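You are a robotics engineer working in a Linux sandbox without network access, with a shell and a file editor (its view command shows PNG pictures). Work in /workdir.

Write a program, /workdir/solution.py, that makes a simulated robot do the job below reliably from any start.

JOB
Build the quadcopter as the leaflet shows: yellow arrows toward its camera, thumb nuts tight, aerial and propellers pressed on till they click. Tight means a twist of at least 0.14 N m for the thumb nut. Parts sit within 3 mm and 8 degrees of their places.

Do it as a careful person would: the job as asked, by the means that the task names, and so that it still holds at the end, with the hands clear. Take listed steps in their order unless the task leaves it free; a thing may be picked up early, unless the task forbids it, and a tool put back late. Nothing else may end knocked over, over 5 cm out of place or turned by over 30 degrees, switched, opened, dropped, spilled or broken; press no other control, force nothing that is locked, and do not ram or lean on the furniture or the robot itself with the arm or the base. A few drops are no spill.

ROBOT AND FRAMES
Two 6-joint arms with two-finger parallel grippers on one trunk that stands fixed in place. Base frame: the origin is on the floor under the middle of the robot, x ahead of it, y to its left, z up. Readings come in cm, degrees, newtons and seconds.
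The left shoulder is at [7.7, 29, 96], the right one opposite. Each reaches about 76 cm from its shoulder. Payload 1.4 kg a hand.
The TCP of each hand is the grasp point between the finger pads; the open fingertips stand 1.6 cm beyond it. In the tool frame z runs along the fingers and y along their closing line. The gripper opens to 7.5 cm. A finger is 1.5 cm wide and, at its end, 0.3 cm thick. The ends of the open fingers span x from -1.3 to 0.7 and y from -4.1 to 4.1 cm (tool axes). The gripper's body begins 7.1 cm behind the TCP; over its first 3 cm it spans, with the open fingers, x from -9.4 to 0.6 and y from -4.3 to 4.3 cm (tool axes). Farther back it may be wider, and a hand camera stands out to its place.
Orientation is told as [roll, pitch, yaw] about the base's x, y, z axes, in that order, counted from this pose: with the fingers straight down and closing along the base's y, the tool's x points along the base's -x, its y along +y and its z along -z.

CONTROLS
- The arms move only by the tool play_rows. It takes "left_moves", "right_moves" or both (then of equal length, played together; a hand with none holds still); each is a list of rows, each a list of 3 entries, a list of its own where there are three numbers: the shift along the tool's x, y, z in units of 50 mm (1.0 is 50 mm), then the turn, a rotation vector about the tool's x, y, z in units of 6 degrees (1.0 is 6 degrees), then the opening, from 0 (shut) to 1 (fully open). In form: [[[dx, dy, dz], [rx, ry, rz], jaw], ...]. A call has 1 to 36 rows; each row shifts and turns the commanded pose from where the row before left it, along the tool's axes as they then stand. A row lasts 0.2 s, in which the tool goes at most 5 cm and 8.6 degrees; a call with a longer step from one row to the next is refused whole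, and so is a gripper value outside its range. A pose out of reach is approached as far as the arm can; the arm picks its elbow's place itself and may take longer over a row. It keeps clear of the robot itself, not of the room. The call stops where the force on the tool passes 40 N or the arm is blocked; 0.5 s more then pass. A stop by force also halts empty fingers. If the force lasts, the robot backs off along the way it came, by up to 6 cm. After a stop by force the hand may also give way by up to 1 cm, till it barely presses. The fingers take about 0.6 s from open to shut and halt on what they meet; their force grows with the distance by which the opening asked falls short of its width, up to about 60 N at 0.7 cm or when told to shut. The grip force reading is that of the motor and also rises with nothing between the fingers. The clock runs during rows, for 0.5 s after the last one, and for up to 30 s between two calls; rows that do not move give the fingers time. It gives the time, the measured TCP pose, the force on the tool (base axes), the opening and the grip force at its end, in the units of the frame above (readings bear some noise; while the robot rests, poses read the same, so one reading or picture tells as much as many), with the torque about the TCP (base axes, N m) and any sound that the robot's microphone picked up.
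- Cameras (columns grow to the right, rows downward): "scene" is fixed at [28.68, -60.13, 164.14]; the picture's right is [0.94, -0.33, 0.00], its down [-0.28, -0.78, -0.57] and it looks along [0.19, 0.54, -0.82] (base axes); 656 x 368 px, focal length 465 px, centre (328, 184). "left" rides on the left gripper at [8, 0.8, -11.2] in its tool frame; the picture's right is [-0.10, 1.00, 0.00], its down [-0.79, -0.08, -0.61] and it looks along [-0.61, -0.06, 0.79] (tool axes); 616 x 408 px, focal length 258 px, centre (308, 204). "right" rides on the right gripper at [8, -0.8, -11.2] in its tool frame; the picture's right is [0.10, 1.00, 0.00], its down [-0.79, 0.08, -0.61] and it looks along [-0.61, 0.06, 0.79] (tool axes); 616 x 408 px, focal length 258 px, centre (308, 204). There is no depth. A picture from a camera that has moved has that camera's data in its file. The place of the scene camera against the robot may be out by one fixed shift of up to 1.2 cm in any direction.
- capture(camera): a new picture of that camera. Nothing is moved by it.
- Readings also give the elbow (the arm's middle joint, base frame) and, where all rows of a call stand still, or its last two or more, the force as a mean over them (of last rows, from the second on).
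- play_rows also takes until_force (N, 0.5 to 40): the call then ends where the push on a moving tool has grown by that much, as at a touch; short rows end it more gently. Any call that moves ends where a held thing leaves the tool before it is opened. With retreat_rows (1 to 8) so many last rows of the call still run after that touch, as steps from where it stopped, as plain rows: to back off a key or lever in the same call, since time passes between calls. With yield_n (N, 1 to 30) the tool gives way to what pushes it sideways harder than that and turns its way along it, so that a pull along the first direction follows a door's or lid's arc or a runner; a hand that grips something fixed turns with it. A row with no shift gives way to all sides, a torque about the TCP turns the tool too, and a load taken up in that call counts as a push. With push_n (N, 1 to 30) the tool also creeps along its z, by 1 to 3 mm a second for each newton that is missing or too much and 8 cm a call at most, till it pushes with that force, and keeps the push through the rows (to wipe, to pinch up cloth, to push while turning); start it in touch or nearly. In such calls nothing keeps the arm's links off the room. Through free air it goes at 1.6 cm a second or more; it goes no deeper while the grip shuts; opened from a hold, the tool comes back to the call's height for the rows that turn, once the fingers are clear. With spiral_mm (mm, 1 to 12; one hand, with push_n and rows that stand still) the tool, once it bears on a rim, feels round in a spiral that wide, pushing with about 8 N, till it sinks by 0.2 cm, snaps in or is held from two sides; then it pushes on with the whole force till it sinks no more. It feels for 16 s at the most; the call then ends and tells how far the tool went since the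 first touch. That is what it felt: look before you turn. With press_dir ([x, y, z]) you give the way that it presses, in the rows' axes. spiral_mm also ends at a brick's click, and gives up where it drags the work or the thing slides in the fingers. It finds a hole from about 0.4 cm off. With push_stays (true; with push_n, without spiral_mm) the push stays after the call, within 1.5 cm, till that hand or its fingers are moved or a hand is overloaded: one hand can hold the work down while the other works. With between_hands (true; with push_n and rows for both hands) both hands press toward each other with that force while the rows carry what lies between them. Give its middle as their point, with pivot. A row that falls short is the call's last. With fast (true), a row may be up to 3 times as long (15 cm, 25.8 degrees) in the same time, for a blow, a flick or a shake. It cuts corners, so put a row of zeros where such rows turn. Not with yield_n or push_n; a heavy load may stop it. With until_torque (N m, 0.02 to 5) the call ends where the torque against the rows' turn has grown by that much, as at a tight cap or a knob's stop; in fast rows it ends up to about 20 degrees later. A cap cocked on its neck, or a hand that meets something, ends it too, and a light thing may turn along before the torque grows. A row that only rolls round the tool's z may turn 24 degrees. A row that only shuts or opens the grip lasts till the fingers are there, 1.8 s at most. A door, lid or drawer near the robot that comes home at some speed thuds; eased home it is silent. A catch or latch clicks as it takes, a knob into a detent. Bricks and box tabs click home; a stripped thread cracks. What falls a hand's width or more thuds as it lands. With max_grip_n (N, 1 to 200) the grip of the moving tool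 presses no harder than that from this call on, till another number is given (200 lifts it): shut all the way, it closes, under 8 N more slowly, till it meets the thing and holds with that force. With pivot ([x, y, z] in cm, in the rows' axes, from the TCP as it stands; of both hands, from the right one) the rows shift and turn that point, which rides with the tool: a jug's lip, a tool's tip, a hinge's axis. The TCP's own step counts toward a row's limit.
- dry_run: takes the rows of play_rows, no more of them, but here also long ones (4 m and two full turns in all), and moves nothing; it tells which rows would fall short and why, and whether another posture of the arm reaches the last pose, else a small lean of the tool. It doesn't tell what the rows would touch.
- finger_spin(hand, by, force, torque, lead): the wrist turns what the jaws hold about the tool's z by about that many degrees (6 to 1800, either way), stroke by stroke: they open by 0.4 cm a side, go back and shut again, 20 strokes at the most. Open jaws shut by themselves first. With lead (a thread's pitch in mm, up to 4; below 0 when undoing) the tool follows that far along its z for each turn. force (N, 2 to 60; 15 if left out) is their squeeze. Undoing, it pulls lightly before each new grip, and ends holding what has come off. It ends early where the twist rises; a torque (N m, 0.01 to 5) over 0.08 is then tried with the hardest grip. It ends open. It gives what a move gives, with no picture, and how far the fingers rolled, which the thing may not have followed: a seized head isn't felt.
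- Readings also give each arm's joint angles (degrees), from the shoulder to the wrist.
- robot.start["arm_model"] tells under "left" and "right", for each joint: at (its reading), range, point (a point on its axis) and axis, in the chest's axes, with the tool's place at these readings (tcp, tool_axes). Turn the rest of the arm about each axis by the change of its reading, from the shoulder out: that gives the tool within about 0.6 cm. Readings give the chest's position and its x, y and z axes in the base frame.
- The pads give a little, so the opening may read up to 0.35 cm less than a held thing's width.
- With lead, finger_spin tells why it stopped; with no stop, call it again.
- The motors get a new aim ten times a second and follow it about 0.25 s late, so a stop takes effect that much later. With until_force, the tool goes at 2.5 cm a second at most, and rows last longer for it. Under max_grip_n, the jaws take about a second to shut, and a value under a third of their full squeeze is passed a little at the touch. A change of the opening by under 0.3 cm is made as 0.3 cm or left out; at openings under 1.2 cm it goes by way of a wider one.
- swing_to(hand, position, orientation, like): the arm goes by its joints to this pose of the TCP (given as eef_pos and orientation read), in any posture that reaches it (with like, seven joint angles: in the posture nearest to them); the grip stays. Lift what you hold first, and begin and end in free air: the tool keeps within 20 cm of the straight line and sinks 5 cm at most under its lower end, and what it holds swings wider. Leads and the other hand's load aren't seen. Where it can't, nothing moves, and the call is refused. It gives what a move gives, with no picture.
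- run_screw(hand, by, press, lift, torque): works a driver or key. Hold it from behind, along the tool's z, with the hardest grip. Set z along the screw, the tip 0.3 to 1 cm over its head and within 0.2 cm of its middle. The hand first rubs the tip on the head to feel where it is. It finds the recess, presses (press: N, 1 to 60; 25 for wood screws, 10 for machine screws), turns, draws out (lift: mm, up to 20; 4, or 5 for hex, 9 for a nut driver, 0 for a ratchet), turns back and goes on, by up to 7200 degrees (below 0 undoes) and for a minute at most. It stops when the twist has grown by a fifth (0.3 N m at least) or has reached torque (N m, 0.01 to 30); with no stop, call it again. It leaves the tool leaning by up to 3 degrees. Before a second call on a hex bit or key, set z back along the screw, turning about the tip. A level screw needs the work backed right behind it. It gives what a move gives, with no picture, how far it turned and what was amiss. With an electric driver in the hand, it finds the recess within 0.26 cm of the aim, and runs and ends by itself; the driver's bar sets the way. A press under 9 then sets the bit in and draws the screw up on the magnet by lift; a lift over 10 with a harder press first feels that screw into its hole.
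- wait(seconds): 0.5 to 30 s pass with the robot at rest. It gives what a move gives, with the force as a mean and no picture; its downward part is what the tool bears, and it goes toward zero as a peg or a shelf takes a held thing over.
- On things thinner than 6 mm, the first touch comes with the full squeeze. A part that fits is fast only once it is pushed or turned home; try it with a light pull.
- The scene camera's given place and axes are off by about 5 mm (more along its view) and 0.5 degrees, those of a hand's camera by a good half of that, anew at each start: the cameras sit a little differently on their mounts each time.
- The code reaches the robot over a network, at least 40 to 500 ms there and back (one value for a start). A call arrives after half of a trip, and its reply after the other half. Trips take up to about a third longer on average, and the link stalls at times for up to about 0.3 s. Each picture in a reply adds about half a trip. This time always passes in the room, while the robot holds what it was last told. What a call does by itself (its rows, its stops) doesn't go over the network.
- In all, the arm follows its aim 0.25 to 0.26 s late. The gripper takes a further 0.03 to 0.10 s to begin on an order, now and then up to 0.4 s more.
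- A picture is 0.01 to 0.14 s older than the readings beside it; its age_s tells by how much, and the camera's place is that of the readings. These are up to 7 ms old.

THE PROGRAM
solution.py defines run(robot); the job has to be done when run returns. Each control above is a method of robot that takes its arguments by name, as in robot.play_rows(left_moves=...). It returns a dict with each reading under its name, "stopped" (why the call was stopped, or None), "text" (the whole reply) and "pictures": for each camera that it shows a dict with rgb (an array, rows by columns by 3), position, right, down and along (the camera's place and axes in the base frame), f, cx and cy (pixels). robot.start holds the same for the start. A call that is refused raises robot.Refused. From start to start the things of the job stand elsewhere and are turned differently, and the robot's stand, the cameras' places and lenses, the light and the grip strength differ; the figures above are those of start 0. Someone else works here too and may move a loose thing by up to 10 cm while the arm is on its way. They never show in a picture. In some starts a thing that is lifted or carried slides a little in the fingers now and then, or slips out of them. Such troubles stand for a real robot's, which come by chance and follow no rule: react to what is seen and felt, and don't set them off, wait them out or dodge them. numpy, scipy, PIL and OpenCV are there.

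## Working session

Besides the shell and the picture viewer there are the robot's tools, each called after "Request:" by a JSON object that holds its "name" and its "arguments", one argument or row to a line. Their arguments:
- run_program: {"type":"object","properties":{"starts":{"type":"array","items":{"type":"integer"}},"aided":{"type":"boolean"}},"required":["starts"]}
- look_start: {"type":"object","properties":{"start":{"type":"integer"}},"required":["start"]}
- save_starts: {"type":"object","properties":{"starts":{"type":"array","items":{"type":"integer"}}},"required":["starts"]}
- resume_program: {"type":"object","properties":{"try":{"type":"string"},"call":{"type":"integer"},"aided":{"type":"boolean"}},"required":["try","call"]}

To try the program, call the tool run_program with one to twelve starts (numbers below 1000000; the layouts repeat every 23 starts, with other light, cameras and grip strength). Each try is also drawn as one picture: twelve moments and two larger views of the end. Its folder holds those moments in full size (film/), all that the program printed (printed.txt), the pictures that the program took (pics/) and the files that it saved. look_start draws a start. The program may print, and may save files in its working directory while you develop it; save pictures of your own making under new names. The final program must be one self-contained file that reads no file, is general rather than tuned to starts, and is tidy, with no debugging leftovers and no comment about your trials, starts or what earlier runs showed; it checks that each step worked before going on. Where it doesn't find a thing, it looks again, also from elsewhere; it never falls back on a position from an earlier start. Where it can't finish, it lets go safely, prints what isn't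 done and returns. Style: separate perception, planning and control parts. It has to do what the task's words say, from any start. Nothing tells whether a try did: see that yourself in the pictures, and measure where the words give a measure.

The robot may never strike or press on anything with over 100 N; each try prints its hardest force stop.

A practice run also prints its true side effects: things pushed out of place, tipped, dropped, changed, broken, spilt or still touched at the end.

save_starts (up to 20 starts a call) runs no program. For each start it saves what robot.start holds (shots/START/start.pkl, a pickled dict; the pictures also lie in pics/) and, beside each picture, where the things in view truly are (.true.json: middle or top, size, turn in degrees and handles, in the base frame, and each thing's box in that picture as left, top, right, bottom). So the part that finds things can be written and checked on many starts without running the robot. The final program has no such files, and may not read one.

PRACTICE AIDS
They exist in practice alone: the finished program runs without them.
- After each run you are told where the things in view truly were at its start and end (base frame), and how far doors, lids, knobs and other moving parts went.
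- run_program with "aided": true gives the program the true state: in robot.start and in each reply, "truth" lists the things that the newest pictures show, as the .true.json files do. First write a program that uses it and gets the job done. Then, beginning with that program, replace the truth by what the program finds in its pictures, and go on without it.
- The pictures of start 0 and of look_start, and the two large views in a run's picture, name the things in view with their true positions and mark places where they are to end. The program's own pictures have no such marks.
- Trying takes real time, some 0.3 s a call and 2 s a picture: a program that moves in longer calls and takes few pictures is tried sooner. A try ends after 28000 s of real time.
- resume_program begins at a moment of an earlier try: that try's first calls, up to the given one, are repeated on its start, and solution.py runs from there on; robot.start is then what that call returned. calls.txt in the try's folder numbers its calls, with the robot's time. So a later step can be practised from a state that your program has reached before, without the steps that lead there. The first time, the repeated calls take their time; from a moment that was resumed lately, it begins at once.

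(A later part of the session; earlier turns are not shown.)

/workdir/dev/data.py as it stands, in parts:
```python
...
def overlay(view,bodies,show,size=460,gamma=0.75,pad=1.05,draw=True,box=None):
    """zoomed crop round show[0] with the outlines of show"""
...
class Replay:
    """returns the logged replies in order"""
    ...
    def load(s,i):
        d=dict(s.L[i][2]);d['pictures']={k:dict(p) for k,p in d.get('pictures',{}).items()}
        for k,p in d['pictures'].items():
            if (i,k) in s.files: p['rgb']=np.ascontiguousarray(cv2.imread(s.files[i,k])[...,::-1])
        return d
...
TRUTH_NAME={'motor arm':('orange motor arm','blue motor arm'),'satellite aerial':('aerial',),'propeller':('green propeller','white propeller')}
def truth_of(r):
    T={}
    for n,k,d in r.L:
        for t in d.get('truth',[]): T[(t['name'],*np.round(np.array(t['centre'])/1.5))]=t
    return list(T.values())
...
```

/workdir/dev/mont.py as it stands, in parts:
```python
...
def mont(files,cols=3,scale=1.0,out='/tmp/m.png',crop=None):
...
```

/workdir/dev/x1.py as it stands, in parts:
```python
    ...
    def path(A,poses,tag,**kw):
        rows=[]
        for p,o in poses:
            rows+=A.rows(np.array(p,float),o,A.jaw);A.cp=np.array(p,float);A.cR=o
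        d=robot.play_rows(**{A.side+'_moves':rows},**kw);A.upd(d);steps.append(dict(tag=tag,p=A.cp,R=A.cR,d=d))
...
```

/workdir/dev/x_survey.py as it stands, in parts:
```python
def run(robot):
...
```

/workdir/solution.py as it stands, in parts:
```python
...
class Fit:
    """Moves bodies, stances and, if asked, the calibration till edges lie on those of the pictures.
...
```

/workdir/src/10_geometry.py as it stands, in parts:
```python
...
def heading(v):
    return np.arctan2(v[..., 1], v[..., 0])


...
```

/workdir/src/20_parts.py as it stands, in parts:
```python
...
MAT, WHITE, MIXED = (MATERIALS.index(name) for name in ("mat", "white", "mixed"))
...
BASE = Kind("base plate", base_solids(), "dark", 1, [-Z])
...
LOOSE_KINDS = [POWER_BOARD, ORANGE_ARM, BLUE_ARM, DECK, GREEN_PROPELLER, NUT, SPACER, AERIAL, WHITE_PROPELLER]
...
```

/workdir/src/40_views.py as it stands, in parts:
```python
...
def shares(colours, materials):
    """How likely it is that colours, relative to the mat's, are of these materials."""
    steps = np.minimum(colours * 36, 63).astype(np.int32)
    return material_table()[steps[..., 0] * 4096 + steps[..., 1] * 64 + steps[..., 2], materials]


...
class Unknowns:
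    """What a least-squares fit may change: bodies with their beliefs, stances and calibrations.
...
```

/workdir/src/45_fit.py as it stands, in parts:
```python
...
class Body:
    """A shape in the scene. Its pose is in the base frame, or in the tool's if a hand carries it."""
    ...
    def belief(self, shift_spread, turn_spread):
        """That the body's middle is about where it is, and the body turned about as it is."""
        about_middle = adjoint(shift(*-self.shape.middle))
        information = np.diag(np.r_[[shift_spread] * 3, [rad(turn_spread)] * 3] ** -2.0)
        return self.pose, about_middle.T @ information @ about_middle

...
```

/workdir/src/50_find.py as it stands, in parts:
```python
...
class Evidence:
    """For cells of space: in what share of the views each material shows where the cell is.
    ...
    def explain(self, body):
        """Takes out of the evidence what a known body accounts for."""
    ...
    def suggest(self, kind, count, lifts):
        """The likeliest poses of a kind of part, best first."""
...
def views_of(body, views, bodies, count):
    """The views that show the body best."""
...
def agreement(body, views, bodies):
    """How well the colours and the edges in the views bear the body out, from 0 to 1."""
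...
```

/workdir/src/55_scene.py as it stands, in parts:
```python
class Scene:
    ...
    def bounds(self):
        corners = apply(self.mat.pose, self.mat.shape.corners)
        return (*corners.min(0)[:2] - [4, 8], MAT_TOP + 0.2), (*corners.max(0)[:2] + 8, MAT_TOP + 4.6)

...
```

```bash
cd /workdir && cat src/50_find.py src/55_scene.py src/60_plan.py src/70_control.py
```

```text
# ======================================================================== perception: finding parts

def silhouette(view, solids, at, margin=2):
    """A mask of the pixels that these solids cover, and a margin round them."""
    mask = np.zeros(view.rgb.shape[:2], np.uint8)
    for solid in solids:
        pixels, depths = view.project(apply(at, solid.corners))
        if depths.max() > 1:
            cv2.fillConvexPoly(mask, cv2.convexHull(np.round(pixels).astype(np.int32)), 1)
    return cv2.dilate(mask, np.ones((2 * margin + 1,) * 2, np.uint8)) > 0


def clear_of_hands(view):
    hands = [body for stance in view.stances.values() for body in hand_bodies(stance)]
    return ~np.any([silhouette(view, body.shape.solids, body.seen_at(view)) for body in hands], axis=0)


def take_mat_colour(view, bare):
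    """Sets a view's white balance from points of bare mat; tells if it shows enough of them."""
    pixels, depths = view.project(bare)
    columns, rows = pixels[view.covers(pixels) & (depths > 1) & (norm(bare - view.eye, axis=1) < 50)].astype(int).T
    colours = view.rgb[rows, columns][clear_of_hands(view)[rows, columns]]
    if len(colours) >= 40:
        view.mat_colour = np.median(colours, axis=0).astype(np.float32)
    return len(colours) >= 40


def grid(xs, ys, zs):
    return np.stack(np.meshgrid(xs, ys, zs, indexing="ij"), -1)


class Evidence:
    """For cells of space: in what share of the views each material shows where the cell is.

    The layer of the mixed material holds how much the views count.
    """
    CELL = 0.4

    def __init__(self, views, low, high):
        self.low = np.array(low, float)
        self.cells = grid(*(np.arange(a, b + 0.01, self.CELL) for a, b in zip(low, high)))
        points = self.cells.reshape(-1, 3)
        self.sums, self.sources = np.zeros((len(points), len(MATERIALS)), np.float32), []
        for view in views:
            layers = cv2.GaussianBlur(shares(view.rgb / view.mat_colour, slice(None)), (5, 5), 0.9)
            layers[..., MIXED] = 1
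            layers = (layers * 255 * clear_of_hands(view)[..., None]).astype(np.uint8).reshape(-1, len(MATERIALS))
            pixels, depths = view.project(points)
            rows = np.flatnonzero(view.covers(pixels, 0) & (depths > 3)).astype(np.int32)
            pixels = np.round(pixels[rows]).astype(np.int32) @ np.array([1, view.size[0]], np.int32)
            weights = ((25 / np.maximum(norm(points[rows] - view.eye, axis=1), 15)) ** 2 / 255).astype(np.float32)[:, None]
            self.sums[rows] += layers[pixels] * weights
            self.sources.append((view, layers, rows, pixels, weights))
        self._share_out()

    def _share_out(self):
        self.shares = (self.sums / (self.sums[:, MIXED:] + 0.15)).T.reshape(-1, *self.cells.shape[:3]).copy()

    def at(self, points, materials):
        places = (points - self.low) / self.CELL
        layers = np.broadcast_to(materials, places.shape[:-1])
        return ndimage.map_coordinates(self.shares, [layers, *np.moveaxis(places, -1, 0)], order=1, mode="nearest")

    def explain(self, body):
        """Takes out of the evidence what a known body accounts for."""
        own = np.isin(np.arange(len(MATERIALS)), [*body.shape.materials, WHITE, MATERIALS.index("dark")])
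        for view, layers, rows, pixels, weights in self.sources:
            covered = silhouette(view, body.shape.solids, body.seen_at(view), 1).ravel()
            hit = np.flatnonzero(covered[pixels])
            self.sums[rows[hit]] -= layers[pixels[hit]] * weights[hit]
            left = layers[covered] * ~own
            left[:, MIXED] = left.sum(1)
            layers[covered] = left
            self.sums[rows[hit]] += layers[pixels[hit]] * weights[hit]
        near = np.flatnonzero(norm(self.cells.reshape(-1, 3) - body.middle, axis=1) < body.shape.radius)
        self.sums[near[body.shape.depth(apply(inverse(body.pose), self.cells.reshape(-1, 3)[near])) > -0.15], :MIXED] = 0
        self._share_out()

    def suggest(self, kind, count, lifts):
        """The likeliest poses of a kind of part, best first."""
        seeds = self.cells[:, :, 0][self.shares[kind.colour].max(-1) > 0.3] * [1, 1, 0]
        seeds = seeds[seeds[:, 0] > self.low[0] + 2.5]
        if not len(seeds):
            return []
        found = []
        for rest in kind.rests:
            template = Template(kind, rest)
            rest = moved(rest, -apply(rest, template.anchor) * [1, 1, 0])
            upright = kind.is_round and abs(rest[2, 2]) > 0.99
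            bearings = np.linspace(0, 2 * np.pi, 1 if upright else round(12 + 4 * kind.shape.radius), endpoint=False)
            for lift in lifts:
                anchor = apply(rest, template.anchor) + [0, 0, lift]
                near = seeds[self.at(seeds + anchor, kind.colour) > 0.25]
                for bearing in bearings if len(near) else []:
                    at = shift(z=lift) @ turn(Z, bearing) @ rest
                    scores = self._coarse_scores(template, at, near)
                    found += [(scores[k], moved(at, near[k]), template) for k in self._peaks(scores, near, count)]
        poses = []
        for _, at, template in sorted(found, key=lambda item: -item[0]):
            if len(poses) == count:
                break
            crowd = [other for other, _ in poses if kind.alike(at, other, 0.7 * kind.shape.radius, 181)]
            if len(crowd) < 1 + kind.shape.radius / 2 and not any(kind.alike(at, other, 1.0, 25) for other in crowd):
                poses.append((at, template))
        return sorted((self._polish(at, template, kind) for at, template in poses), key=lambda item: -item[0])

    def _coarse_scores(self, template, at, places):
        size = np.array(self.shares.shape[1:])
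        steps = np.round((apply(at, template.points) - self.low * Z) / self.CELL).astype(int)
        steps[:, 2] = np.clip(steps[:, 2], 0, size[2] - 1)
        strides = np.array([size[1] * size[2], size[2], 1])
        starts = np.round((places - self.low * [1, 1, 0]) / self.CELL).astype(int) @ strides
        cells = starts[:, None] + (steps @ strides + template.materials * size.prod())
        return self.shares.take(cells, mode="clip") @ template.weights

    @staticmethod
    def _peaks(scores, places, count):
        scores = scores.copy()
        for _ in range(count):
            k = scores.argmax()
            if scores[k] < 0.15:
                return
            scores[norm(places - places[k], axis=1) < 1.5] = 0
            yield k

    def _polish(self, at, template, kind):
        random, middle = np.random.default_rng(0), shift(*kind.shape.middle)
        for size in np.geomspace(0.35, 0.08, 8):
            steps = random.normal(size=(60, 6)) * size * np.r_[[1] * 3, [1 / kind.shape.radius] * 3]
            steps[0] = 0
            trials = at @ middle @ pose(Rotation.from_rotvec(steps[:, 3:]).as_matrix(), steps[:, :3]) @ inverse(middle)
            sunk = np.maximum(MAT_TOP - 0.1 - apply(trials, kind.shape.corners)[..., 2].min(1), 0)
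            scores = self.at(apply(trials, template.points), template.materials) @ template.weights - 0.2 * sunk
            at = trials[scores.argmax()]
        return scores.max(), at


class Template:
    """Points that should show a part's materials as it lies, and points round it that shouldn't."""

    def __init__(self, kind, rest):
        shape = kind.shape
        normals, materials = shape.normals[shape.skin_faces], shape.materials[shape.skin_faces]
        rising = normals @ rest[2, :3]
        shown = (rising > -0.3) & (materials != MIXED)
        points, self.materials, weights = [], [], []
        for material in np.unique(materials[shown]):
            rows = np.flatnonzero(shown & (materials == material))
            picked = rows[::1 + len(rows) // 60]
            points.append(shape.skin_points[picked] - 0.1 * normals[picked])
            self.materials += [material] * len(picked)
            weights += [len(rows) ** 0.5 / len(picked)] * len(picked)
        own = points[list(np.unique(materials[shown])).index(kind.colour)]
        self.anchor = own[norm(own - own.mean(0), axis=1).argmin()]
        around = (shape.skin_points + 0.8 * normals)[np.abs(rising) < 0.6]
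        around = around[(shape.depth(around) < -0.6) & (apply(rest, around)[:, 2] > MAT_TOP)]
        around = around[::1 + len(around) // 40]
        self.points = np.vstack(points + [around])
        self.materials = np.array(self.materials + [kind.colour] * len(around))
        self.weights = np.r_[np.array(weights) / sum(weights), [-0.8 / len(around)] * len(around)].astype(np.float32)


def shown_skin(stage, body, count=150):
    """Pixels and materials of points on a body's faces that a view shows, and their share of those facing it."""
    view, shape, at = stage.view, body.shape, body.seen_at(stage.view)
    towards = unit(apply(inverse(at), view.eye) - shape.skin_points)
    rows = np.flatnonzero(np.sum(towards * shape.normals[shape.skin_faces], 1) > 0.2)
    rows = rows[::1 + len(rows) // count]
    points = apply(at, shape.skin_points[rows])
    pixels, depths = view.project(points)
    shown = view.covers(pixels) & (depths > 3)
    if shown.any():
        shown[shown] = stage.cast(pixels[shown])[0] > norm(points[shown] - view.eye, axis=1) - 0.2
    return pixels[shown], shape.materials[shape.skin_faces[rows[shown]]], shown.mean()


def views_of(body, views, bodies, count):
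    """The views that show the body best."""
    merits = []
    for view in views:
        middle = apply(body.seen_at(view), body.shape.middle)
        pixel, depth = view.project(middle)
        near = depth > 3 and view.covers(pixel, -view.focal * body.shape.radius / depth)
        merits.append(shown_skin(Stage(view, bodies), body, 30)[2] / norm(middle - view.eye) if near else 0)
    return [views[k] for k in np.argsort(merits)[::-1][:count] if merits[k] > 0.25 * max(merits)]


def agreement(body, views, bodies):
    """How well the colours and the edges in the views bear the body out, from 0 to 1."""
    colours, materials, edges = [], [], []
    for view in views:
        stage = Stage(view, bodies)
        pixels, own, _ = shown_skin(stage, body)
        outline = Outline(stage, body, 2)
        if len(pixels) and len(outline.rows):
            colours.append(shares(view.colours(pixels[None])[0], own))
            materials.append(own)
            edges.append(outline.misses(0.8)[2][outline.clear])
    if not colours:
        return 0.0
    colours, materials, edges = map(np.concatenate, (colours, materials, edges))
    known = materials != MIXED
    if not known.any() or not len(edges):
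        return 0.0
    return float(np.average(colours[known], weights=np.bincount(materials)[materials[known]] ** -0.4) * edges.mean())


def overlap(a, b):
    """The share of the faces of one body that lie on or in the other."""
    if norm(a.middle - b.middle) > a.shape.radius + b.shape.radius:
        return 0.0
    return max(np.mean(one.shape.depth(apply(inverse(one.pose) @ other.pose, other.shape.cloud)) > -0.1)
               for one, other in ((a, b), (b, a)))


def find(kind, wanted, evidence, views, bodies, lifts=(0, 0.4, 0.8)):
    """Up to so many parts of a kind that the views show besides the known bodies, with their agreement."""
    tried = []
    for _, at in evidence.suggest(kind, 8 + 3 * wanted, lifts):
        body = Body(kind.shape, at, kind=kind)
        if any(kind.alike(at, other.pose, 0.4, 10) for _, other in tried):
            continue
        best = views_of(body, views, bodies + [body], 6)
        Fit(best, bodies + [body], Unknowns({body: body.belief(0.5, 10)}, [], [])).run(8, 5, 3)
        tried.append((agreement(body, best, bodies + [body]), body))
    found = []
    for score, body in sorted(tried, key=lambda item: -item[0]):
        others = [other for other in bodies if other.kind] + [other for _, other in found]
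        if len(found) < wanted and score > 0.15 and all(overlap(body, other) < 0.2 for other in others):
            found.append((score, body))
    find.rest = [round(s, 2) for s, b in sorted(tried, key=lambda item: -item[0]) if all(overlap(b, o) < 0.2 for _, o in found)][:2]
    return found


def find_mat(views):
    """The mat, as the largest field of its colour round the middle of the table."""
    middle = grid(np.arange(40, 70.0), np.arange(-30, 31.0), [MAT_TOP]).reshape(-1, 3)
    evidence = Evidence([view for view in views if take_mat_colour(view, middle)], (28, -64, MAT_TOP), (84, 64, MAT_TOP))
    field = cv2.morphologyEx((evidence.shares[MAT, :, :, 0] > 0.4).astype(np.uint8), cv2.MORPH_OPEN, np.ones((7, 7), np.uint8))
    labels = ndimage.label(field)[0]
    points = evidence.cells[:, :, 0][labels == np.bincount(labels[labels > 0]).argmax()]
    centre, sides, angle = cv2.minAreaRect(points[:, :2].astype(np.float32))
    bearing = wrap(2 * rad(angle + (90 if sides[0] > sides[1] else 0))) / 2
    return Body(MAT_SHAPE, shift(*centre, MAT_TOP) @ turn(Z, bearing))


class Scene:
    """What the pictures have shown: the mat, the drone so far, the loose parts and the fixtures."""

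    def __init__(self, views, chains):
        self.chains = list(chains.values())
        calibrate_on_features(views, chains)
        self.mat, self.built, self.loose = find_mat(views), [], []
        self.bare = grid(np.arange(-16, 17.0), np.arange(-41, 42.0), [0]).reshape(-1, 3)
        for view in views:
            self.balance(view)
        Fit(views, self.bodies, Unknowns({self.mat: self.mat.belief(1.5, 2)}, [], [])).run(30, 24, 14, 8)
        self.calibrate(views, 8, 4)
        evidence = Evidence(views, *self.bounds())
        self.base = [body for _, body in find(BASE, 1, evidence, views, self.bodies, lifts=[0])][0]
        self.built.append(self.base)
        evidence.explain(self.base)
        self.scores = {}
        for kind in LOOSE_KINDS:
            for score, body in find(kind, kind.count, evidence, views, self.bodies):
                self.loose.append(body)
                evidence.explain(body)
                self.scores[body] = score, find.rest
        self.calibrate(views, 4, 3)

    @property
    def bodies(self):
        return [self.mat, *self.built, *self.loose]

    def bounds(self):
        corners = apply(self.mat.pose, self.mat.shape.corners)
        return (*corners.min(0)[:2] - [4, 8], MAT_TOP + 0.2), (*corners.max(0)[:2] + 8, MAT_TOP + 4.6)

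    def balance(self, view):
        return take_mat_colour(view, apply(self.mat.pose, self.bare))

    def calibrate(self, views, *reaches):
        """Fits the arms' calibration and all bodies at once, with the mat level at its height."""
        level = shift(*self.mat.pose[:2, 3], MAT_TOP) @ turn(Z, heading(self.mat.pose[:3, 0]))
        beliefs = {body: body.belief(0.5, 10) for body in self.bodies}
        beliefs[self.mat] = level, np.diag(np.array([3, 3, 0.005, 1e-4, 1e-4, 0.1]) ** -2)
        Fit(views, self.bodies, Unknowns(beliefs, [view.stance for view in views], self.chains)).run(*reaches)


# ======================================================================================== planning

def tool_pose(position, bearing, tilt, spin=0.0):
    """The fingers lean from straight down toward a bearing, and are then spun about their own axis."""
    return moved(turn(Z, bearing) @ turn(Y, -np.asarray(tilt)) @ pose(FINGERS_DOWN) @ turn(Z, spin), position)


def paced(route, speed=1.0):
    """Thins a dense route out to one pose a row, easing in and out."""
    shifts = norm(np.diff(route[:, :3, 3], axis=0), axis=1) / 4.0
    turns = norm(rotvec(inverse(route[:-1]) @ route[1:]), axis=1) / rad(8)
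    effort = np.r_[0, np.cumsum(np.maximum(shifts, turns))] / speed
    count = math.ceil(effort[-1] + 1.5)
    rates = np.minimum(np.minimum(np.arange(1, count + 1), np.arange(count, 0, -1)) * 0.4, 1)
    return route[np.minimum(np.searchsorted(effort, np.cumsum(rates) / rates.sum() * effort[-1]), len(route) - 1)]


def swing(chain, a, b, count=200):
    """The tool's poses while the joints turn evenly from one pose to another."""
    joints = chain.joints_for(np.array([a, b]))[0]
    return chain.true_tool(np.linspace(*joints, count))


# Left hand's stations for the survey: x, y, z, and bearing, tilt and spin in degrees.
SURVEY = [(60, 40, 92, -30, 30, 45), (54, 48, 88, -30, 15, 45), (48, 48, 88, 0, 0, 90), (36, 48, 88, -30, 30, 0),
          (42, 32, 88, 30, 15, -45), (60, 32, 92, 30, 30, 0), (54, 24, 92, 0, 15, 0), (42, 24, 88, 0, -10, 0),
          (36, 0, 92, 0, 15, 0), (48, 0, 92, -30, 15, 90), (54, 8, 92, -30, 15, 90), (60, 24, 92, -30, 15, 90)]


def survey_stations(side):
    """The right hand goes round the mirrored stations half a round later, which keeps the hands apart."""
    stations = np.array(SURVEY, float)
    if side == "right":
        stations = np.roll(stations * [1, -1, 1, -1, 1, -1], len(stations) // 2, axis=0)
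    return tool_pose(stations[:, :3], *rad(stations[:, 3:].T))


# ========================================================================================= control

class Hand:
    """One arm's newest readings, and the pose and opening that it was last told."""

    def __init__(self, start, side):
        self.side, self.chain, self.jaw = side, Chain(start, side), 1.0
        self.take(start)
        self.command = self.stance.read

    def take(self, reply):
        side = self.side
        self.stance = Stance(self.chain, read_pose(reply, side), read_joints(reply, side), reply[side + "_width"])
        self.force, self.moment = np.array(reply[side + "_ft_force"]), np.array(reply[side + "_moment"])

    def commands_for(self, route):
        """The poses to tell the arm so that its tool truly follows the route."""
        return self.chain.forward(self.chain.joints_for(route)[0])[0]


class Rig:
    """Sends rows to both hands, takes pictures and keeps the readings."""
    ROWS = 36

    def __init__(self, robot):
        self.robot = robot
        self.hands = {side: Hand(robot.start, side) for side in SIDES}

    def play(self, moves, **options):
        """Plays lists of (commanded pose, jaw) for one hand or both; returns the last reply."""
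        rows = {side: self._rows(self.hands[side], steps) for side, steps in moves.items()}
        count = max(map(len, rows.values()))
        for side, own in rows.items():
            own += [[[0, 0, 0], [0, 0, 0], own[-1][2]]] * (count - len(own))
        size = math.ceil(count / math.ceil(count / self.ROWS))
        for first in range(0, count, size):
            reply = self.robot.play_rows(**{side + "_moves": own[first:first + size] for side, own in rows.items()}, **options)
            for hand in self.hands.values():
                hand.take(reply)
        return reply

    @staticmethod
    def _rows(hand, steps):
        rows = []
        for target, jaw in steps:
            way = offset(hand.command, target)
            for command in blend(hand.command, target, max(1, math.ceil(max(norm(way[:3]) / 4.9, norm(way[3:]) / rad(8.5))))):
                step = offset(hand.command, command)
                rows.append([(step[:3] / 5).tolist(), (step[3:] / rad(6)).tolist(), float(jaw)])
                hand.command, hand.jaw = command, jaw
        return rows

    def look(self, side):
        picture = self.robot.capture(camera=side)["pictures"][side]
        stances = {name: hand.stance for name, hand in self.hands.items()}
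        chain = stances[side].chain
        stances[side] = Stance(chain, lens_pose(picture) @ inverse(chain.mount), stances[side].joints, stances[side].width)
        return View(picture, side, stances)
```

```bash
cd /workdir && cat dev/data.py dev/rec.py dev/x_survey.py dev/env.py dev/mont.py; cat /tmp/a.py /tmp/b.py
```

```text
def mkstance(chain,d,pic=None):
    k=chain.side
    return Stance(chain,lens_pose(pic)@inverse(chain.mount) if pic is not None else read_pose(d,k),read_joints(d,k),d[k+'_width'])
def mkview(ch,side,pic,d,other=None):
    st={k:mkstance(ch[k],d if k==side or other is None else other,pic if k==side else None) for k in SIDES if k==side or other is not None or k+'_eef_pos' in d}
    v=View(pic,side,st);set_mat(v);return v
def set_mat(v):
    g=np.stack(np.meshgrid(np.arange(38,70,1.),np.arange(-35,38,1.),[75.]),-1).reshape(-1,3)
    uv,z=v.project(g);ok=v.covers(uv)&(z>1);uv=uv[ok].astype(int);uv=uv[v.clear_of_hand()[uv[:,1],uv[:,0]]>0]
    if len(uv)>50: v.mat_colour=np.median(v.rgb[uv[:,1],uv[:,0]],0).astype(np.float32)
def load_views(s,extra=True):
    st,out=pickle.load(open(f'/workdir/runs/005_start{s}/cal.pkl','rb'))
    ch={k:Chain(st,k) for k in SIDES};cal=pickle.load(open(f'/workdir/runs/005_start{s}/calib.pkl','rb'))
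    for k in SIDES: ch[k].calibration=np.r_[cal[k],np.zeros(6)]
    V=[mkview(ch,o['side'],o['pic'],o['d']) for o in out]
    if s==0 and extra:
        last=None
        for d in pickle.load(open('/workdir/runs/004_start0/log.pkl','rb'))[2:]:
            if 'clock' in d: last=d
            else:
                for k,p in d['pictures'].items(): V.append(mkview(ch,k,p,last))
        for o in pickle.load(open('/workdir/runs/006_start0/x.pkl','rb'))[1]: V.append(mkview(ch,o['side'],o['pic'],o['d']))
    return st,ch,V
def section(view,o,a,b,ra,rb,k=50,gamma=0.7):
    """warp picture on the plane o+s*a+t*b"""
    s=np.arange(ra[0],ra[1],1/k);t=np.arange(rb[1],rb[0],-1/k)
    P=np.asarray(o)+s[None,:,None]*a+t[:,None,None]*b;uv,_=view.project(P)
    im=cv2.remap(view.rgb[...,::-1].copy(),uv[...,0].astype(np.float32),uv[...,1].astype(np.float32),cv2.INTER_CUBIC)
    im=(255*(im/255.)**gamma).astype(np.uint8)
    for x in range(math.ceil(ra[0]),math.ceil(ra[1])):
        for y in range(math.ceil(rb[0]),math.ceil(rb[1])):
            cv2.drawMarker(im,(int((x-ra[0])*k),int((rb[1]-y)*k)),(255,0,255) if x and y else (0,255,0),cv2.MARKER_CROSS,5)
    return im
def best_views(V,p,d,n=1,w=1.0):
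    sc=[]
    for i,v in enumerate(V):
        uv,z=v.project(np.asarray(p,float));r=v.eye-p
        ok=v.covers(uv,35) and z>0 and (uv[1]<125 or abs(uv[0]-308)>200 or (abs(uv[0]-308)>130 and uv[1]<170))
        sc.append(-1e9 if not ok else -np.log(z)-w*2*angle_between(r,d))
    return [V[i] for i in np.argsort(sc)[::-1][:n]]
def overlay(view,bodies,show,size=460,gamma=0.75,pad=1.05,draw=True,box=None):
    """zoomed crop round show[0] with the outlines of show"""
    stage=Stage(view,bodies);show=[b for b in show] or stage.fingers
    uv,_=view.project(apply(show[0].seen_at(view),show[0].shape.corners))
    c=(uv.min(0)+uv.max(0))/2;h=min(np.ptp(uv,axis=0).max()/2*pad+3,300)
    if box is not None: c,h=np.array(box[:2],float),box[2]
    k=size/2/h;M=np.array([[k,0,size/2-k*c[0]],[0,k,size/2-k*c[1]]])
    im=cv2.warpAffine(view.rgb[...,::-1].copy(),M,(size,size),flags=cv2.INTER_CUBIC);im=(255*(im/255.)**gamma).astype(np.uint8)
    for b in show if draw else []:
        o=Outline(stage,b,2)
        if not len(o.rows): continue
        _,g,t=o.misses(0.8)
        for p,n,tt in zip(o.pixels@M[:,:2].T+M[:,2],o.across,t):
            d=np.array([-n[1],n[0]])*min(k*.5,3);cv2.line(im,tuple(((p-d)*16).astype(int)),tuple(((p+d)*16).astype(int)),(0,255,0) if tt>.4 else (255,0,255),1,cv2.LINE_AA,4)
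    return im
class Replay:
    """returns the logged replies in order"""
    class Refused(Exception): pass
    def __init__(s,folder):
        s.folder=folder;s.L=pickle.load(open(f'{folder}/log.pkl','rb'));s.i=0;s.files={}
        for k in SIDES:
            fs=sorted(glob.glob(f'{folder}/pics/*_{k}.png'),key=lambda f:int(os.path.basename(f).split('_')[0]))
            calls=[i for i,(n,kw,d) in enumerate(s.L) if k in d.get('pictures',{})]
            if len(fs)!=len(calls): print('pictures',len(fs),'calls',len(calls))
            s.files.update({(i,k):f for i,f in zip(calls,fs)})
        s.start=s.load(0)
    def load(s,i):
        d=dict(s.L[i][2]);d['pictures']={k:dict(p) for k,p in d.get('pictures',{}).items()}
        for k,p in d['pictures'].items():
            if (i,k) in s.files: p['rgb']=np.ascontiguousarray(cv2.imread(s.files[i,k])[...,::-1])
        return d
    def __getattr__(s,name):
        if name.startswith('_'): raise AttributeError(name)
        def call(**kw):
            s.i+=1
            assert s.L[s.i][0]==name,(s.i,name,s.L[s.i][0])
            return s.load(s.i)
        return call
def survey_views(folder):
    r=Replay(folder);rig=Rig(r);V=[]
    for k in range(12):
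        d=r.play_rows()
        for h in rig.hands.values(): h.take(d)
        V+=[rig.look(side) for side in SIDES]
    return r,{k:h.chain for k,h in rig.hands.items()},V
TRUTH_NAME={'motor arm':('orange motor arm','blue motor arm'),'satellite aerial':('aerial',),'propeller':('green propeller','white propeller')}
def truth_of(r):
    T={}
    for n,k,d in r.L:
        for t in d.get('truth',[]): T[(t['name'],*np.round(np.array(t['centre'])/1.5))]=t
    return list(T.values())
def report(scene,r):
    T=truth_of(r);out=[];G=shift(54.5,5*round((scene.mat.pose[1,3]-2)/5)+2,75)@inverse(scene.mat.pose)
    for k in LOOSE_KINDS:
        B=[b for b in scene.loose if b.kind is k];line=f'{k.name[:4]}'
        for b in B:
            c=[t for t in T if k.name in TRUTH_NAME.get(t['name'],(t['name'],))]
            d=min([norm(np.array(t['centre'])-apply(G,b.middle)) for t in c],default=9)
            line+=' %.2f'%scene.scores[b][0]+('/%.1f'%d if d<3 else '/?  ')
        out.append(line+(' MISSING' if len(B)<k.count else '')+' '+str(scene.scores[B[0]][1][:1] if B else ''))
    return [' | '.join(out)]
def draw_bodies(view,bodies,show,scale=1):
    im=cv2.resize(view.rgb[...,::-1].copy(),None,fx=scale,fy=scale,interpolation=cv2.INTER_CUBIC);st=Stage(view,bodies)
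    for b in show:
        o=Outline(st,b,2)
        if not len(o.rows): continue
        for p,t in zip(o.pixels,o.misses(.8)[2]): cv2.circle(im,tuple((((p+.5)*scale-.5)*16).astype(int)),10,(0,255,0) if t>.4 else (255,0,255),-1,cv2.LINE_AA,4)
    return im


import pickle, time, traceback
class Recorder:
    def __init__(self, robot):
        self._r, self.start, self.Refused, self.log = robot, robot.start, robot.Refused, [("start", {}, self._light(robot.start))]
    def _light(self, d):
        d = dict(d)
        d["pictures"] = {k: {a: b for a, b in p.items() if a != "rgb"} for k, p in d.get("pictures", {}).items()}
        return d
    def __getattr__(self, name):
        def call(**kw):
            try:
                d = getattr(self._r, name)(**kw)
            except self.Refused as e:
                self.log.append((name, kw, {"refused": str(e)}))
                raise
            self.log.append((name, kw, self._light(d)))
            return d
        return call
    def dump(self):
        pickle.dump(self.log, open("log.pkl", "wb"))

def run(robot):
    robot = Recorder(robot)
    rig = Rig(robot)
    try:
        for k, targets in enumerate(zip(*[survey_stations(side) for side in SIDES])):
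            moves = {}
            for hand, target in zip(rig.hands.values(), targets):
                commands = hand.commands_for(paced(swing(hand.chain, hand.stance.tool, target)))
                jaw = [1, .3, 0, .6][k % 4]
                moves[hand.side] = [(c, jaw) for c in commands] + [(commands[-1], jaw)]
            d = rig.play(moves)
            if d["stopped"]: print(k, d["stopped"])
            for side in SIDES: rig.look(side)
    finally:
        robot.dump()
    print(d["clock"])
import glob,pickle,sys,os,time
os.environ['OPENBLAS_NUM_THREADS']='1'
for _f in sorted(glob.glob('/workdir/src/*.py')): exec(compile(open(_f).read(),_f,'exec'))
np.set_printoptions(linewidth=200,suppress=True,precision=2)
sys.path.insert(0,'/workdir/dev')
from mont import mont
import sys,cv2,numpy as np,glob,os
def mont(files,cols=3,scale=1.0,out='/tmp/m.png',crop=None):
    ims=[]
    for f in files:
        im=cv2.imread(f) if isinstance(f,str) else f
        if crop: im=im[crop[1]:crop[3],crop[0]:crop[2]]
        im=cv2.resize(im,None,fx=scale,fy=scale,interpolation=cv2.INTER_CUBIC if scale>1 else cv2.INTER_AREA)
        if isinstance(f,str): cv2.putText(im,os.path.basename(f)[:-4],(3,14),0,0.5,(0,255,255),1)
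        ims.append(im)
    h=max(i.shape[0] for i in ims);w=max(i.shape[1] for i in ims)
    ims=[np.pad(i,((0,h-i.shape[0]),(0,w-i.shape[1]),(0,0))) for i in ims]
    while len(ims)%cols: ims.append(np.zeros_like(ims[0]))
    cv2.imwrite(out,np.vstack([np.hstack(ims[i:i+cols]) for i in range(0,len(ims),cols)]))
if __name__=='__main__':
    a=sys.argv[1:];cols=int(a[0]);sc=float(a[1]);crop=None
    if ',' in a[2]: crop=[int(x) for x in a[2].split(',')];a=a[1:]
    mont(a[2:],cols,sc,crop=crop)
exec(open('/workdir/dev/env.py').read());exec(open('/workdir/dev/data.py').read())
for s in map(int,sys.argv[1:]):
    r,ch,V=survey_views(glob.glob(f'runs/00[89]_start{s}')[0]);t=time.time()
    sc=Scene(V,ch);print(s,'%.1fs'%(time.time()-t),offset(sc.mat.pose@turn(Z,np.pi),sc.base.pose)*[1,1,1,57,57,57]);print('\n'.join(report(sc,r)))
    pickle.dump((ch,V,sc),open(f'/tmp/sv{s}.pkl','wb'))
exec(open('/workdir/dev/env.py').read());exec(open('/workdir/dev/data.py').read())
ch,V,sc=pickle.load(open('/tmp/sv11.pkl','rb'))
ev=Evidence(V,[],*sc.bounds())
pal=np.array([(190,170,150),(255,255,255),(30,30,30),(0,0,255),(0,120,255),(0,230,230),(0,160,0),(255,60,0),(90,150,190),(0,0,0)])
ims=[]
for z in (0,3):
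    S=ev.shares[:,:,:,z].copy();S[MIXED]=0
    im=np.einsum('mxy,mc->xyc',S,pal)+(1-S.sum(0))[...,None]*[128,0,128];ims.append(im[::-1,::-1].astype(np.uint8))
mont(ims,1,5)
ev.forget(sc.base)
for k in (DECK,AERIAL):
  for score,at in ev.suggest(k,9):
    b=Body(k.shape,at,kind=k);m=b.middle;best=views_of(b,V,[sc.mat,b],6)
    Fit(best,[sc.mat,b],Unknowns({b:b.belief(.5,10)},[],[])).run(8,5,3)
    print(round(score,2),m,np.degrees(heading(at[:3,0])).round(),at[2,2].round(2),b.middle,round(agreement(b,best,[sc.mat,b]),2))
```

View /workdir/start0/pics/000_scene.png

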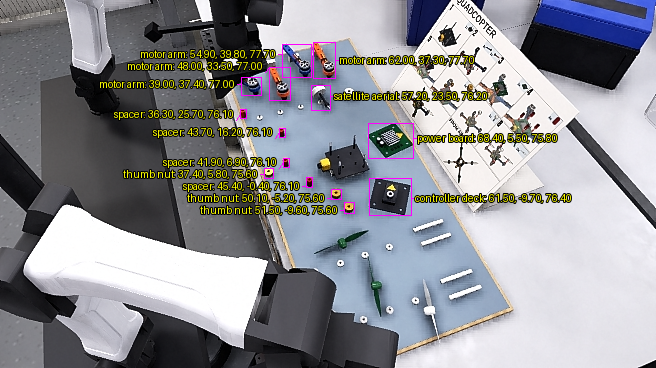

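```bash
cd /workdir && ls /tmp/*.pkl; ls runs; cat runs/008_start0/printed.txt | head -40; python3 -c "
import json
d=json.load(open('shots/0/pics/000_scene.true.json')) if __import__('os').path.exists('shots/0/pics/000_scene.true.json') else None
print(d)
"; ls shots/0 shots/0/pics
```

```text
/tmp/C.pkl
/tmp/S.pkl
/tmp/cal0.pkl
/tmp/log.pkl
/tmp/sv0.pkl
/tmp/sv1.pkl
/tmp/sv10.pkl
/tmp/sv11.pkl
/tmp/sv2.pkl
/tmp/sv3.pkl
/tmp/sv4.pkl
/tmp/sv5.pkl
/tmp/sv6.pkl
/tmp/sv7.pkl
/tmp/sv8.pkl
/tmp/sv9.pkl
003_start0
004_start0
005_start0
005_start3
005_start9
006_start0
007_start0
007_start1
007_start2
007_start3
007_start4
007_start5
008_start0
008_start1
008_start10
008_start11
008_start2
008_start3
008_start4
008_start5
008_start6
008_start7
008_start8
008_start9
42.1
{'time_s': 0.0, 'things': [{'name': 'motor arm', 'centre': [48.0, 33.5, 77.0], 'size': [13.3, 3.2, 5.4], 'yaw': -91.0, 'tilt': 9, 'foot_top_z': [73.3, 80.7], 'box': [269, 67, 290, 100]}, {'name': 'motor arm', 'centre': [62.0, 37.3, 77.7], 'size': [13.3, 3.2, 5.4], 'yaw': -90.0, 'tilt': 0, 'foot_top_z': [75.0, 80.4], 'box': [313, 42, 335, 78]}, {'name': 'motor arm', 'centre': [39.0, 37.4, 77.0], 'size': [13.3, 3.2, 5.4], 'yaw': -64.0, 'tilt': 9, 'foot_top_z': [73.3, 80.7], 'box': [241, 77, 261, 95]}, {'name': 'motor arm', 'centre': [54.9, 39.8, 77.7], 'size': [13.3, 3.2, 5.4], 'yaw': -78.0, 'tilt': 0, 'foot_top_z': [75.0, 80.4], 'box': [282, 44, 311, 77]}, {'name': 'power board', 'centre': [68.4, 5.5, 75.8], 'size': [8.2, 8.2, 1.7], 'yaw': 100.0, 'tilt': 0, 'foot_top_z': [75.0, 76.7], 'box': [368, 123, 413, 158]}, {'name': 'spacer', 'centre': [36.3, 25.7, 76.1], 'size': [1.3, 1.3, 2.2], 'yaw': 101.0, 'tilt': 0, 'foot_top_z': [75.0, 77.2], 'box': [240, 109, 246, 118]}, {'name': 'spacer', 'centre': [41.9, 6.9, 76.1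], 'size': [1.3, 1.3, 2.2], 'yaw': 84.0, 'tilt': 0, 'foot_top_z': [75.0, 77.2], 'box': [283, 158, 289, 167]}, {'name': 'spacer', 'centre': [43.7, 16.2, 76.1], 'size': [1.3, 1.3, 2.2], 'yaw': 64.0, 'tilt': 0, 'foot_top_z': [75.0, 77.2], 'box': [279, 128, 285, 137]}, {'name': 'spacer', 'centre': [45.4, -0.4, 76.1], 'size': [1.3, 1.3, 2.2], 'yaw': -176.0, 'tilt': 0, 'foot_top_z': [75.0, 77.2], 'box': [306, 177, 312, 187]}, {'name': 'controller deck', 'centre': [61.5, -9.7, 76.4], 'size': [8.2, 8.2, 2.9], 'yaw': 146.0, 'tilt': 0, 'foot_top_z': [75.0, 77.9], 'box': [369, 178, 411, 215]}, {'name': 'thumb nut', 'centre': [37.4, 5.8, 75.6], 'size': [2.1, 2.1, 1.2], 'yaw': 120.0, 'tilt': 0, 'foot_top_z': [75.0, 76.2], 'box': [264, 168, 273, 178]}, {'name': 'thumb nut', 'centre': [50.1, -5.2, 75.6], 'size': [2.1, 2.1, 1.2], 'yaw': 96.0, 'tilt': 0, 'foot_top_z': [75.0, 76.2], 'box': [331, 189, 341, 199]}, {'name': 'thumb nut', 'centre': [51.5, -9.6, 75.6], 'size': [2.1, 2.1, 1.2], 'yaw': -127.0, 'tilt': 0, 'foot_top_z': [75.0, 76.2], 'box': [344, 202, 354, 213]}, {'name': 'thumb nut', 'centre': [43.9, -35.8, 75.6], 'size': [2.1, 2.1, 1.2], 'yaw': 36.0, 'tilt': 0, 'foot_top_z': [75.0, 76.2]}, {'name': 'satellite aerial', 'centre': [57.2, 23.5, 76.2], 'size': [3.8, 3.8, 6.8], 'yaw': 139.0, 'tilt': 74, 'foot_top_z': [73.2, 79.3], 'box': [311, 85, 330, 110]}, {'name': 'propeller', 'centre': [37.7, -27.3, 75.8], 'size': [12.7, 1.7, 2.1], 'yaw': -61.0, 'tilt': 93, 'foot_top_z': [74.9, 76.8]}]}
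shots/0:
pics
start.pkl

shots/0/pics:
000_left.json
000_left.png
000_left.true.json
000_right.json
000_right.png
000_right.true.json
000_scene.json
000_scene.png
000_scene.true.json
```

```bash
cd /workdir && cat > /tmp/b.py <<'EOF'
exec(open('/workdir/dev/env.py').read());exec(open('/workdir/dev/data.py').read())
pal=np.array([(190,170,150),(255,255,255),(30,30,30),(0,0,255),(0,120,255),(0,230,230),(0,160,0),(255,60,0),(90,150,190),(0,0,0)])
ims=[]
for s in sys.argv[1:]:
    ch,V,sc=pickle.load(open(f'/tmp/sv{s}.pkl','rb'))
    ev=Evidence(V,*sc.bounds())
    S=ev.shares[:,:,:,2].copy();S[MIXED]=0
    im=np.einsum('mxy,mc->xyc',S,pal)+(1-S.sum(0))[...,None]*[128,0,128];ims.append(im[::-1,::-1].astype(np.uint8))
mont(ims,2,3)
EOF
python3 /tmp/b.py 6 7 10 11; python3 dev/mont.py 2 1.0 shots/{6,7,10,2}/pics/000_scene.png 2>/dev/null; cp /tmp/m.png /tmp/m2.png; python3 /tmp/b.py 6 7 10 11
```

```text
(no output)
```

View /tmp/m.png

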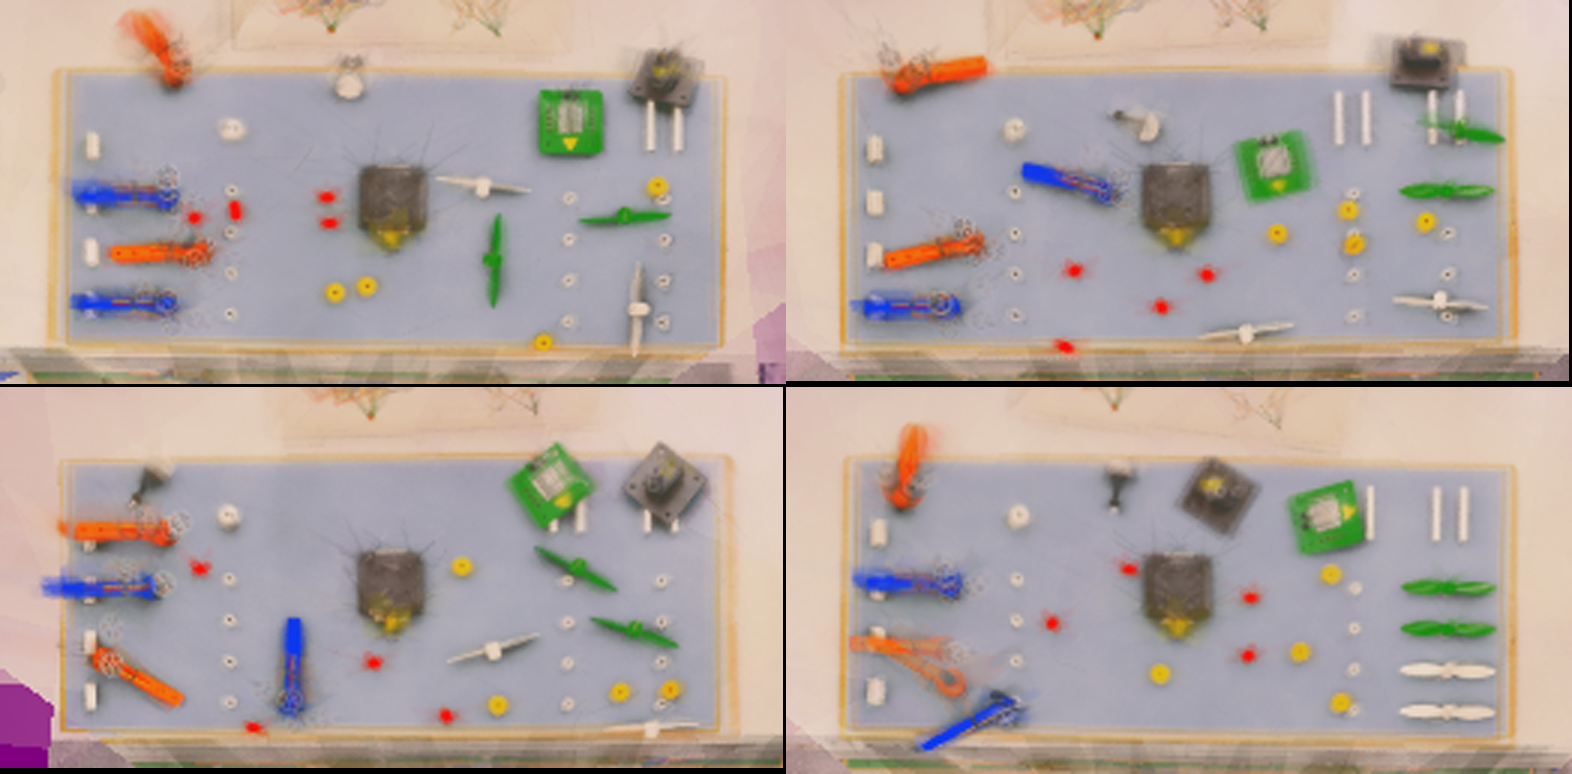

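View /tmp/m2.png

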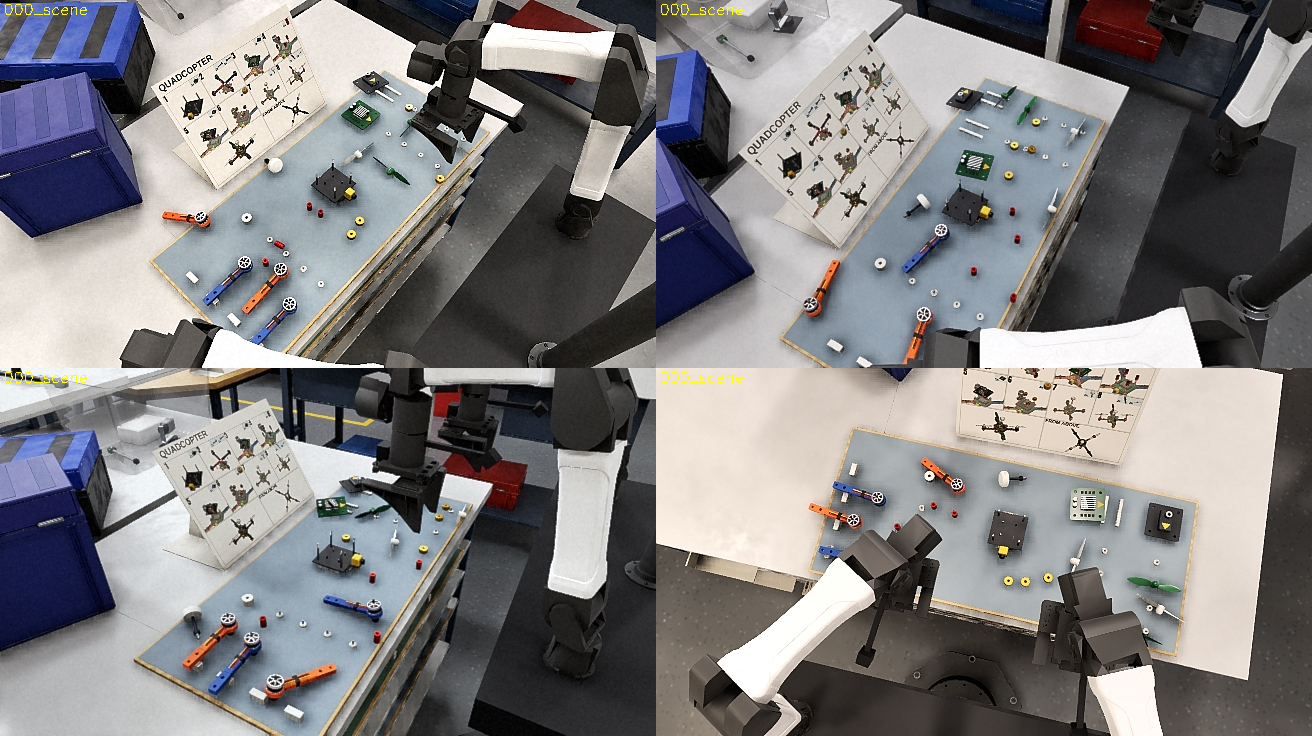

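```bash
cd /workdir && cat > /tmp/c.py <<'EOF'
exec(open('/workdir/dev/env.py').read());exec(open('/workdir/dev/data.py').read())
K={k.name:k for k in LOOSE_KINDS+[BASE]}
ims=[]
for a in sys.argv[1:]:
    s,name=a.split(':');k=[v for n,v in K.items() if n.startswith(name)][0]
    ch,V,sc=pickle.load(open(f'/tmp/sv{s}.pkl','rb'))
    for b in sc.bodies:
        if b.kind: b.kind=K[b.kind.name];b.shape=b.kind.shape
    r=Replay(f'runs/008_start{s}');print(a,[(t['centre'],t['yaw'],t['tilt']) for t in truth_of(r) if k.name in TRUTH_NAME.get(t['name'],(t['name'],))])
    ev=Evidence(V,*sc.bounds());known=[sc.mat]
    for b in sc.built+sc.loose:
        if b.kind is not k and (b.kind is BASE or (k is not BASE and LOOSE_KINDS.index(b.kind)<LOOSE_KINDS.index(k))): ev.explain(b);known.append(b)
    for n,(score,at) in enumerate(ev.suggest(k,11,(0,.4,.8))):
        b=Body(k.shape,at,kind=k);m=b.middle;best=views_of(b,V,known+[b],6)
        Fit(best,known+[b],Unknowns({b:b.belief(.5,10)},[],[])).run(8,5,3)
        if n<6: print('  ',round(score,2),m,np.degrees(heading(at[:3,0])).round(),at[2,2].round(2),b.middle,round(agreement(b,best,known+[b]),2))
        if n==0: ims+=[overlay(v,known+[b],[b],size=300,pad=1.3) for v in best[:4]]
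mont(ims,4,1)
EOF
python3 /tmp/c.py 7:contr 10:contr 6:aer 7:aer 6:white
```

```text
7:contr [([74.3, -30.8, 76.3], -5.0, 12)]
   0.22 [ 74.33 -29.51  76.8 ] -178.0 1.0 [ 74.23 -30.18  76.46] 0.14
   0.22 [ 74.03 -29.84  76.95] -160.0 1.0 [ 74.31 -30.01  76.43] 0.1
   0.22 [ 74.02 -29.75  77.07] 168.0 0.99 [ 74.18 -30.15  76.51] 0.14
   0.21 [ 75.24 -30.53  76.67] -122.0 1.0 [ 75.24 -30.27  76.16] 0.13
   0.19 [ 69.73 -29.46  76.13] -28.0 -0.92 [ 70.3  -29.02  75.98] 0.07
   0.19 [ 75.22 -32.58  76.58] 135.0 1.0 [ 75.45 -32.32  76.2 ] 0.07
10:contr [([68.7, -24.5, 77.2], 51.0, 0)]
   0.18 [ 71.41 -25.14  77.1 ] 177.0 0.98 [ 71.23 -24.98  76.8 ] 0.04
   0.18 [ 67.9  -24.42  77.38] 144.0 0.99 [ 68.44 -24.3   76.76] 0.09
   0.18 [ 71.12 -24.34  77.24] -151.0 0.99 [ 70.97 -24.33  77.  ] 0.06
   0.17 [ 67.68 -24.11  77.44] -117.0 0.98 [ 67.74 -24.37  77.19] 0.09
   0.17 [ 67.54 -23.29  77.76] -129.0 0.99 [ 68.02 -23.63  77.43] 0.07
   0.16 [ 72.15 -23.62  76.44] -136.0 1.0 [ 72.07 -23.76  76.09] 0.04
6:aer [([72.6, -2.3, 75.8], 7.0, 63)]
   0.41 [ 67.56 -46.4   77.47] -83.0 0.67 [ 67.62 -46.35  77.02] 0.07
   0.4 [ 69.57 -40.61  76.88] -1.0 0.53 [ 70.34 -40.76  76.17] 0.09
   0.4 [ 67.29 -46.91  78.35] -61.0 0.47 [ 67.66 -47.01  77.84] 0.06
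   0.38 [54.93 36.81 76.83] 12.0 -0.0 [54.95 36.76 76.9 ] 0.03
   0.37 [54.71 36.28 76.62] 19.0 0.11 [54.85 36.15 76.5 ] 0.03
   0.37 [55.08 36.27 76.45] 49.0 0.17 [55.32 35.84 76.17] 0.04
7:aer [([65.7, 7.9, 76.2], 121.0, 74)]
   0.55 [ 74.14 -28.99  77.22] -35.0 0.64 [ 73.66 -28.91  76.62] 0.06
   0.55 [ 74.38 -29.07  77.23] 2.0 0.64 [ 73.94 -29.25  76.71] 0.06
   0.55 [ 74.6  -28.98  77.04] -36.0 0.58 [ 73.88 -29.03  76.85] 0.06
   0.54 [ 74.77 -29.13  77.08] 1.0 0.59 [ 74.13 -29.13  77.09] 0.05
   0.53 [ 76.11 -27.76  76.48] 8.0 0.41 [ 76.19 -27.82  76.35] 0.06
   0.53 [ 76.33 -27.8   76.37] 37.0 0.38 [ 76.39 -27.57  76.17] 0.06
6:white [([57.1, -19.9, 75.8], -97.0, 93)]
   0.28 [77.83  2.81 77.27] -90.0 0.95 [78.1   3.02 77.  ] 0.08
   0.25 [77.99  3.   76.99] 61.0 0.99 [78.25  2.93 76.78] 0.08
   0.24 [78.9  -0.81 76.88] 96.0 1.0 [78.65 -1.08 77.3 ] 0.11
   0.2 [ 80.43 -57.97  78.5 ] 87.0 0.97 [ 80.9  -58.44  79.44] 0.04
   0.19 [ 80.41 -59.52  78.01] -83.0 0.97 [ 80.9  -60.29  78.66] 0.06
   0.19 [ 80.67 -62.12  77.49] -88.0 1.0 [ 80.92 -61.75  78.  ] 0.04
```

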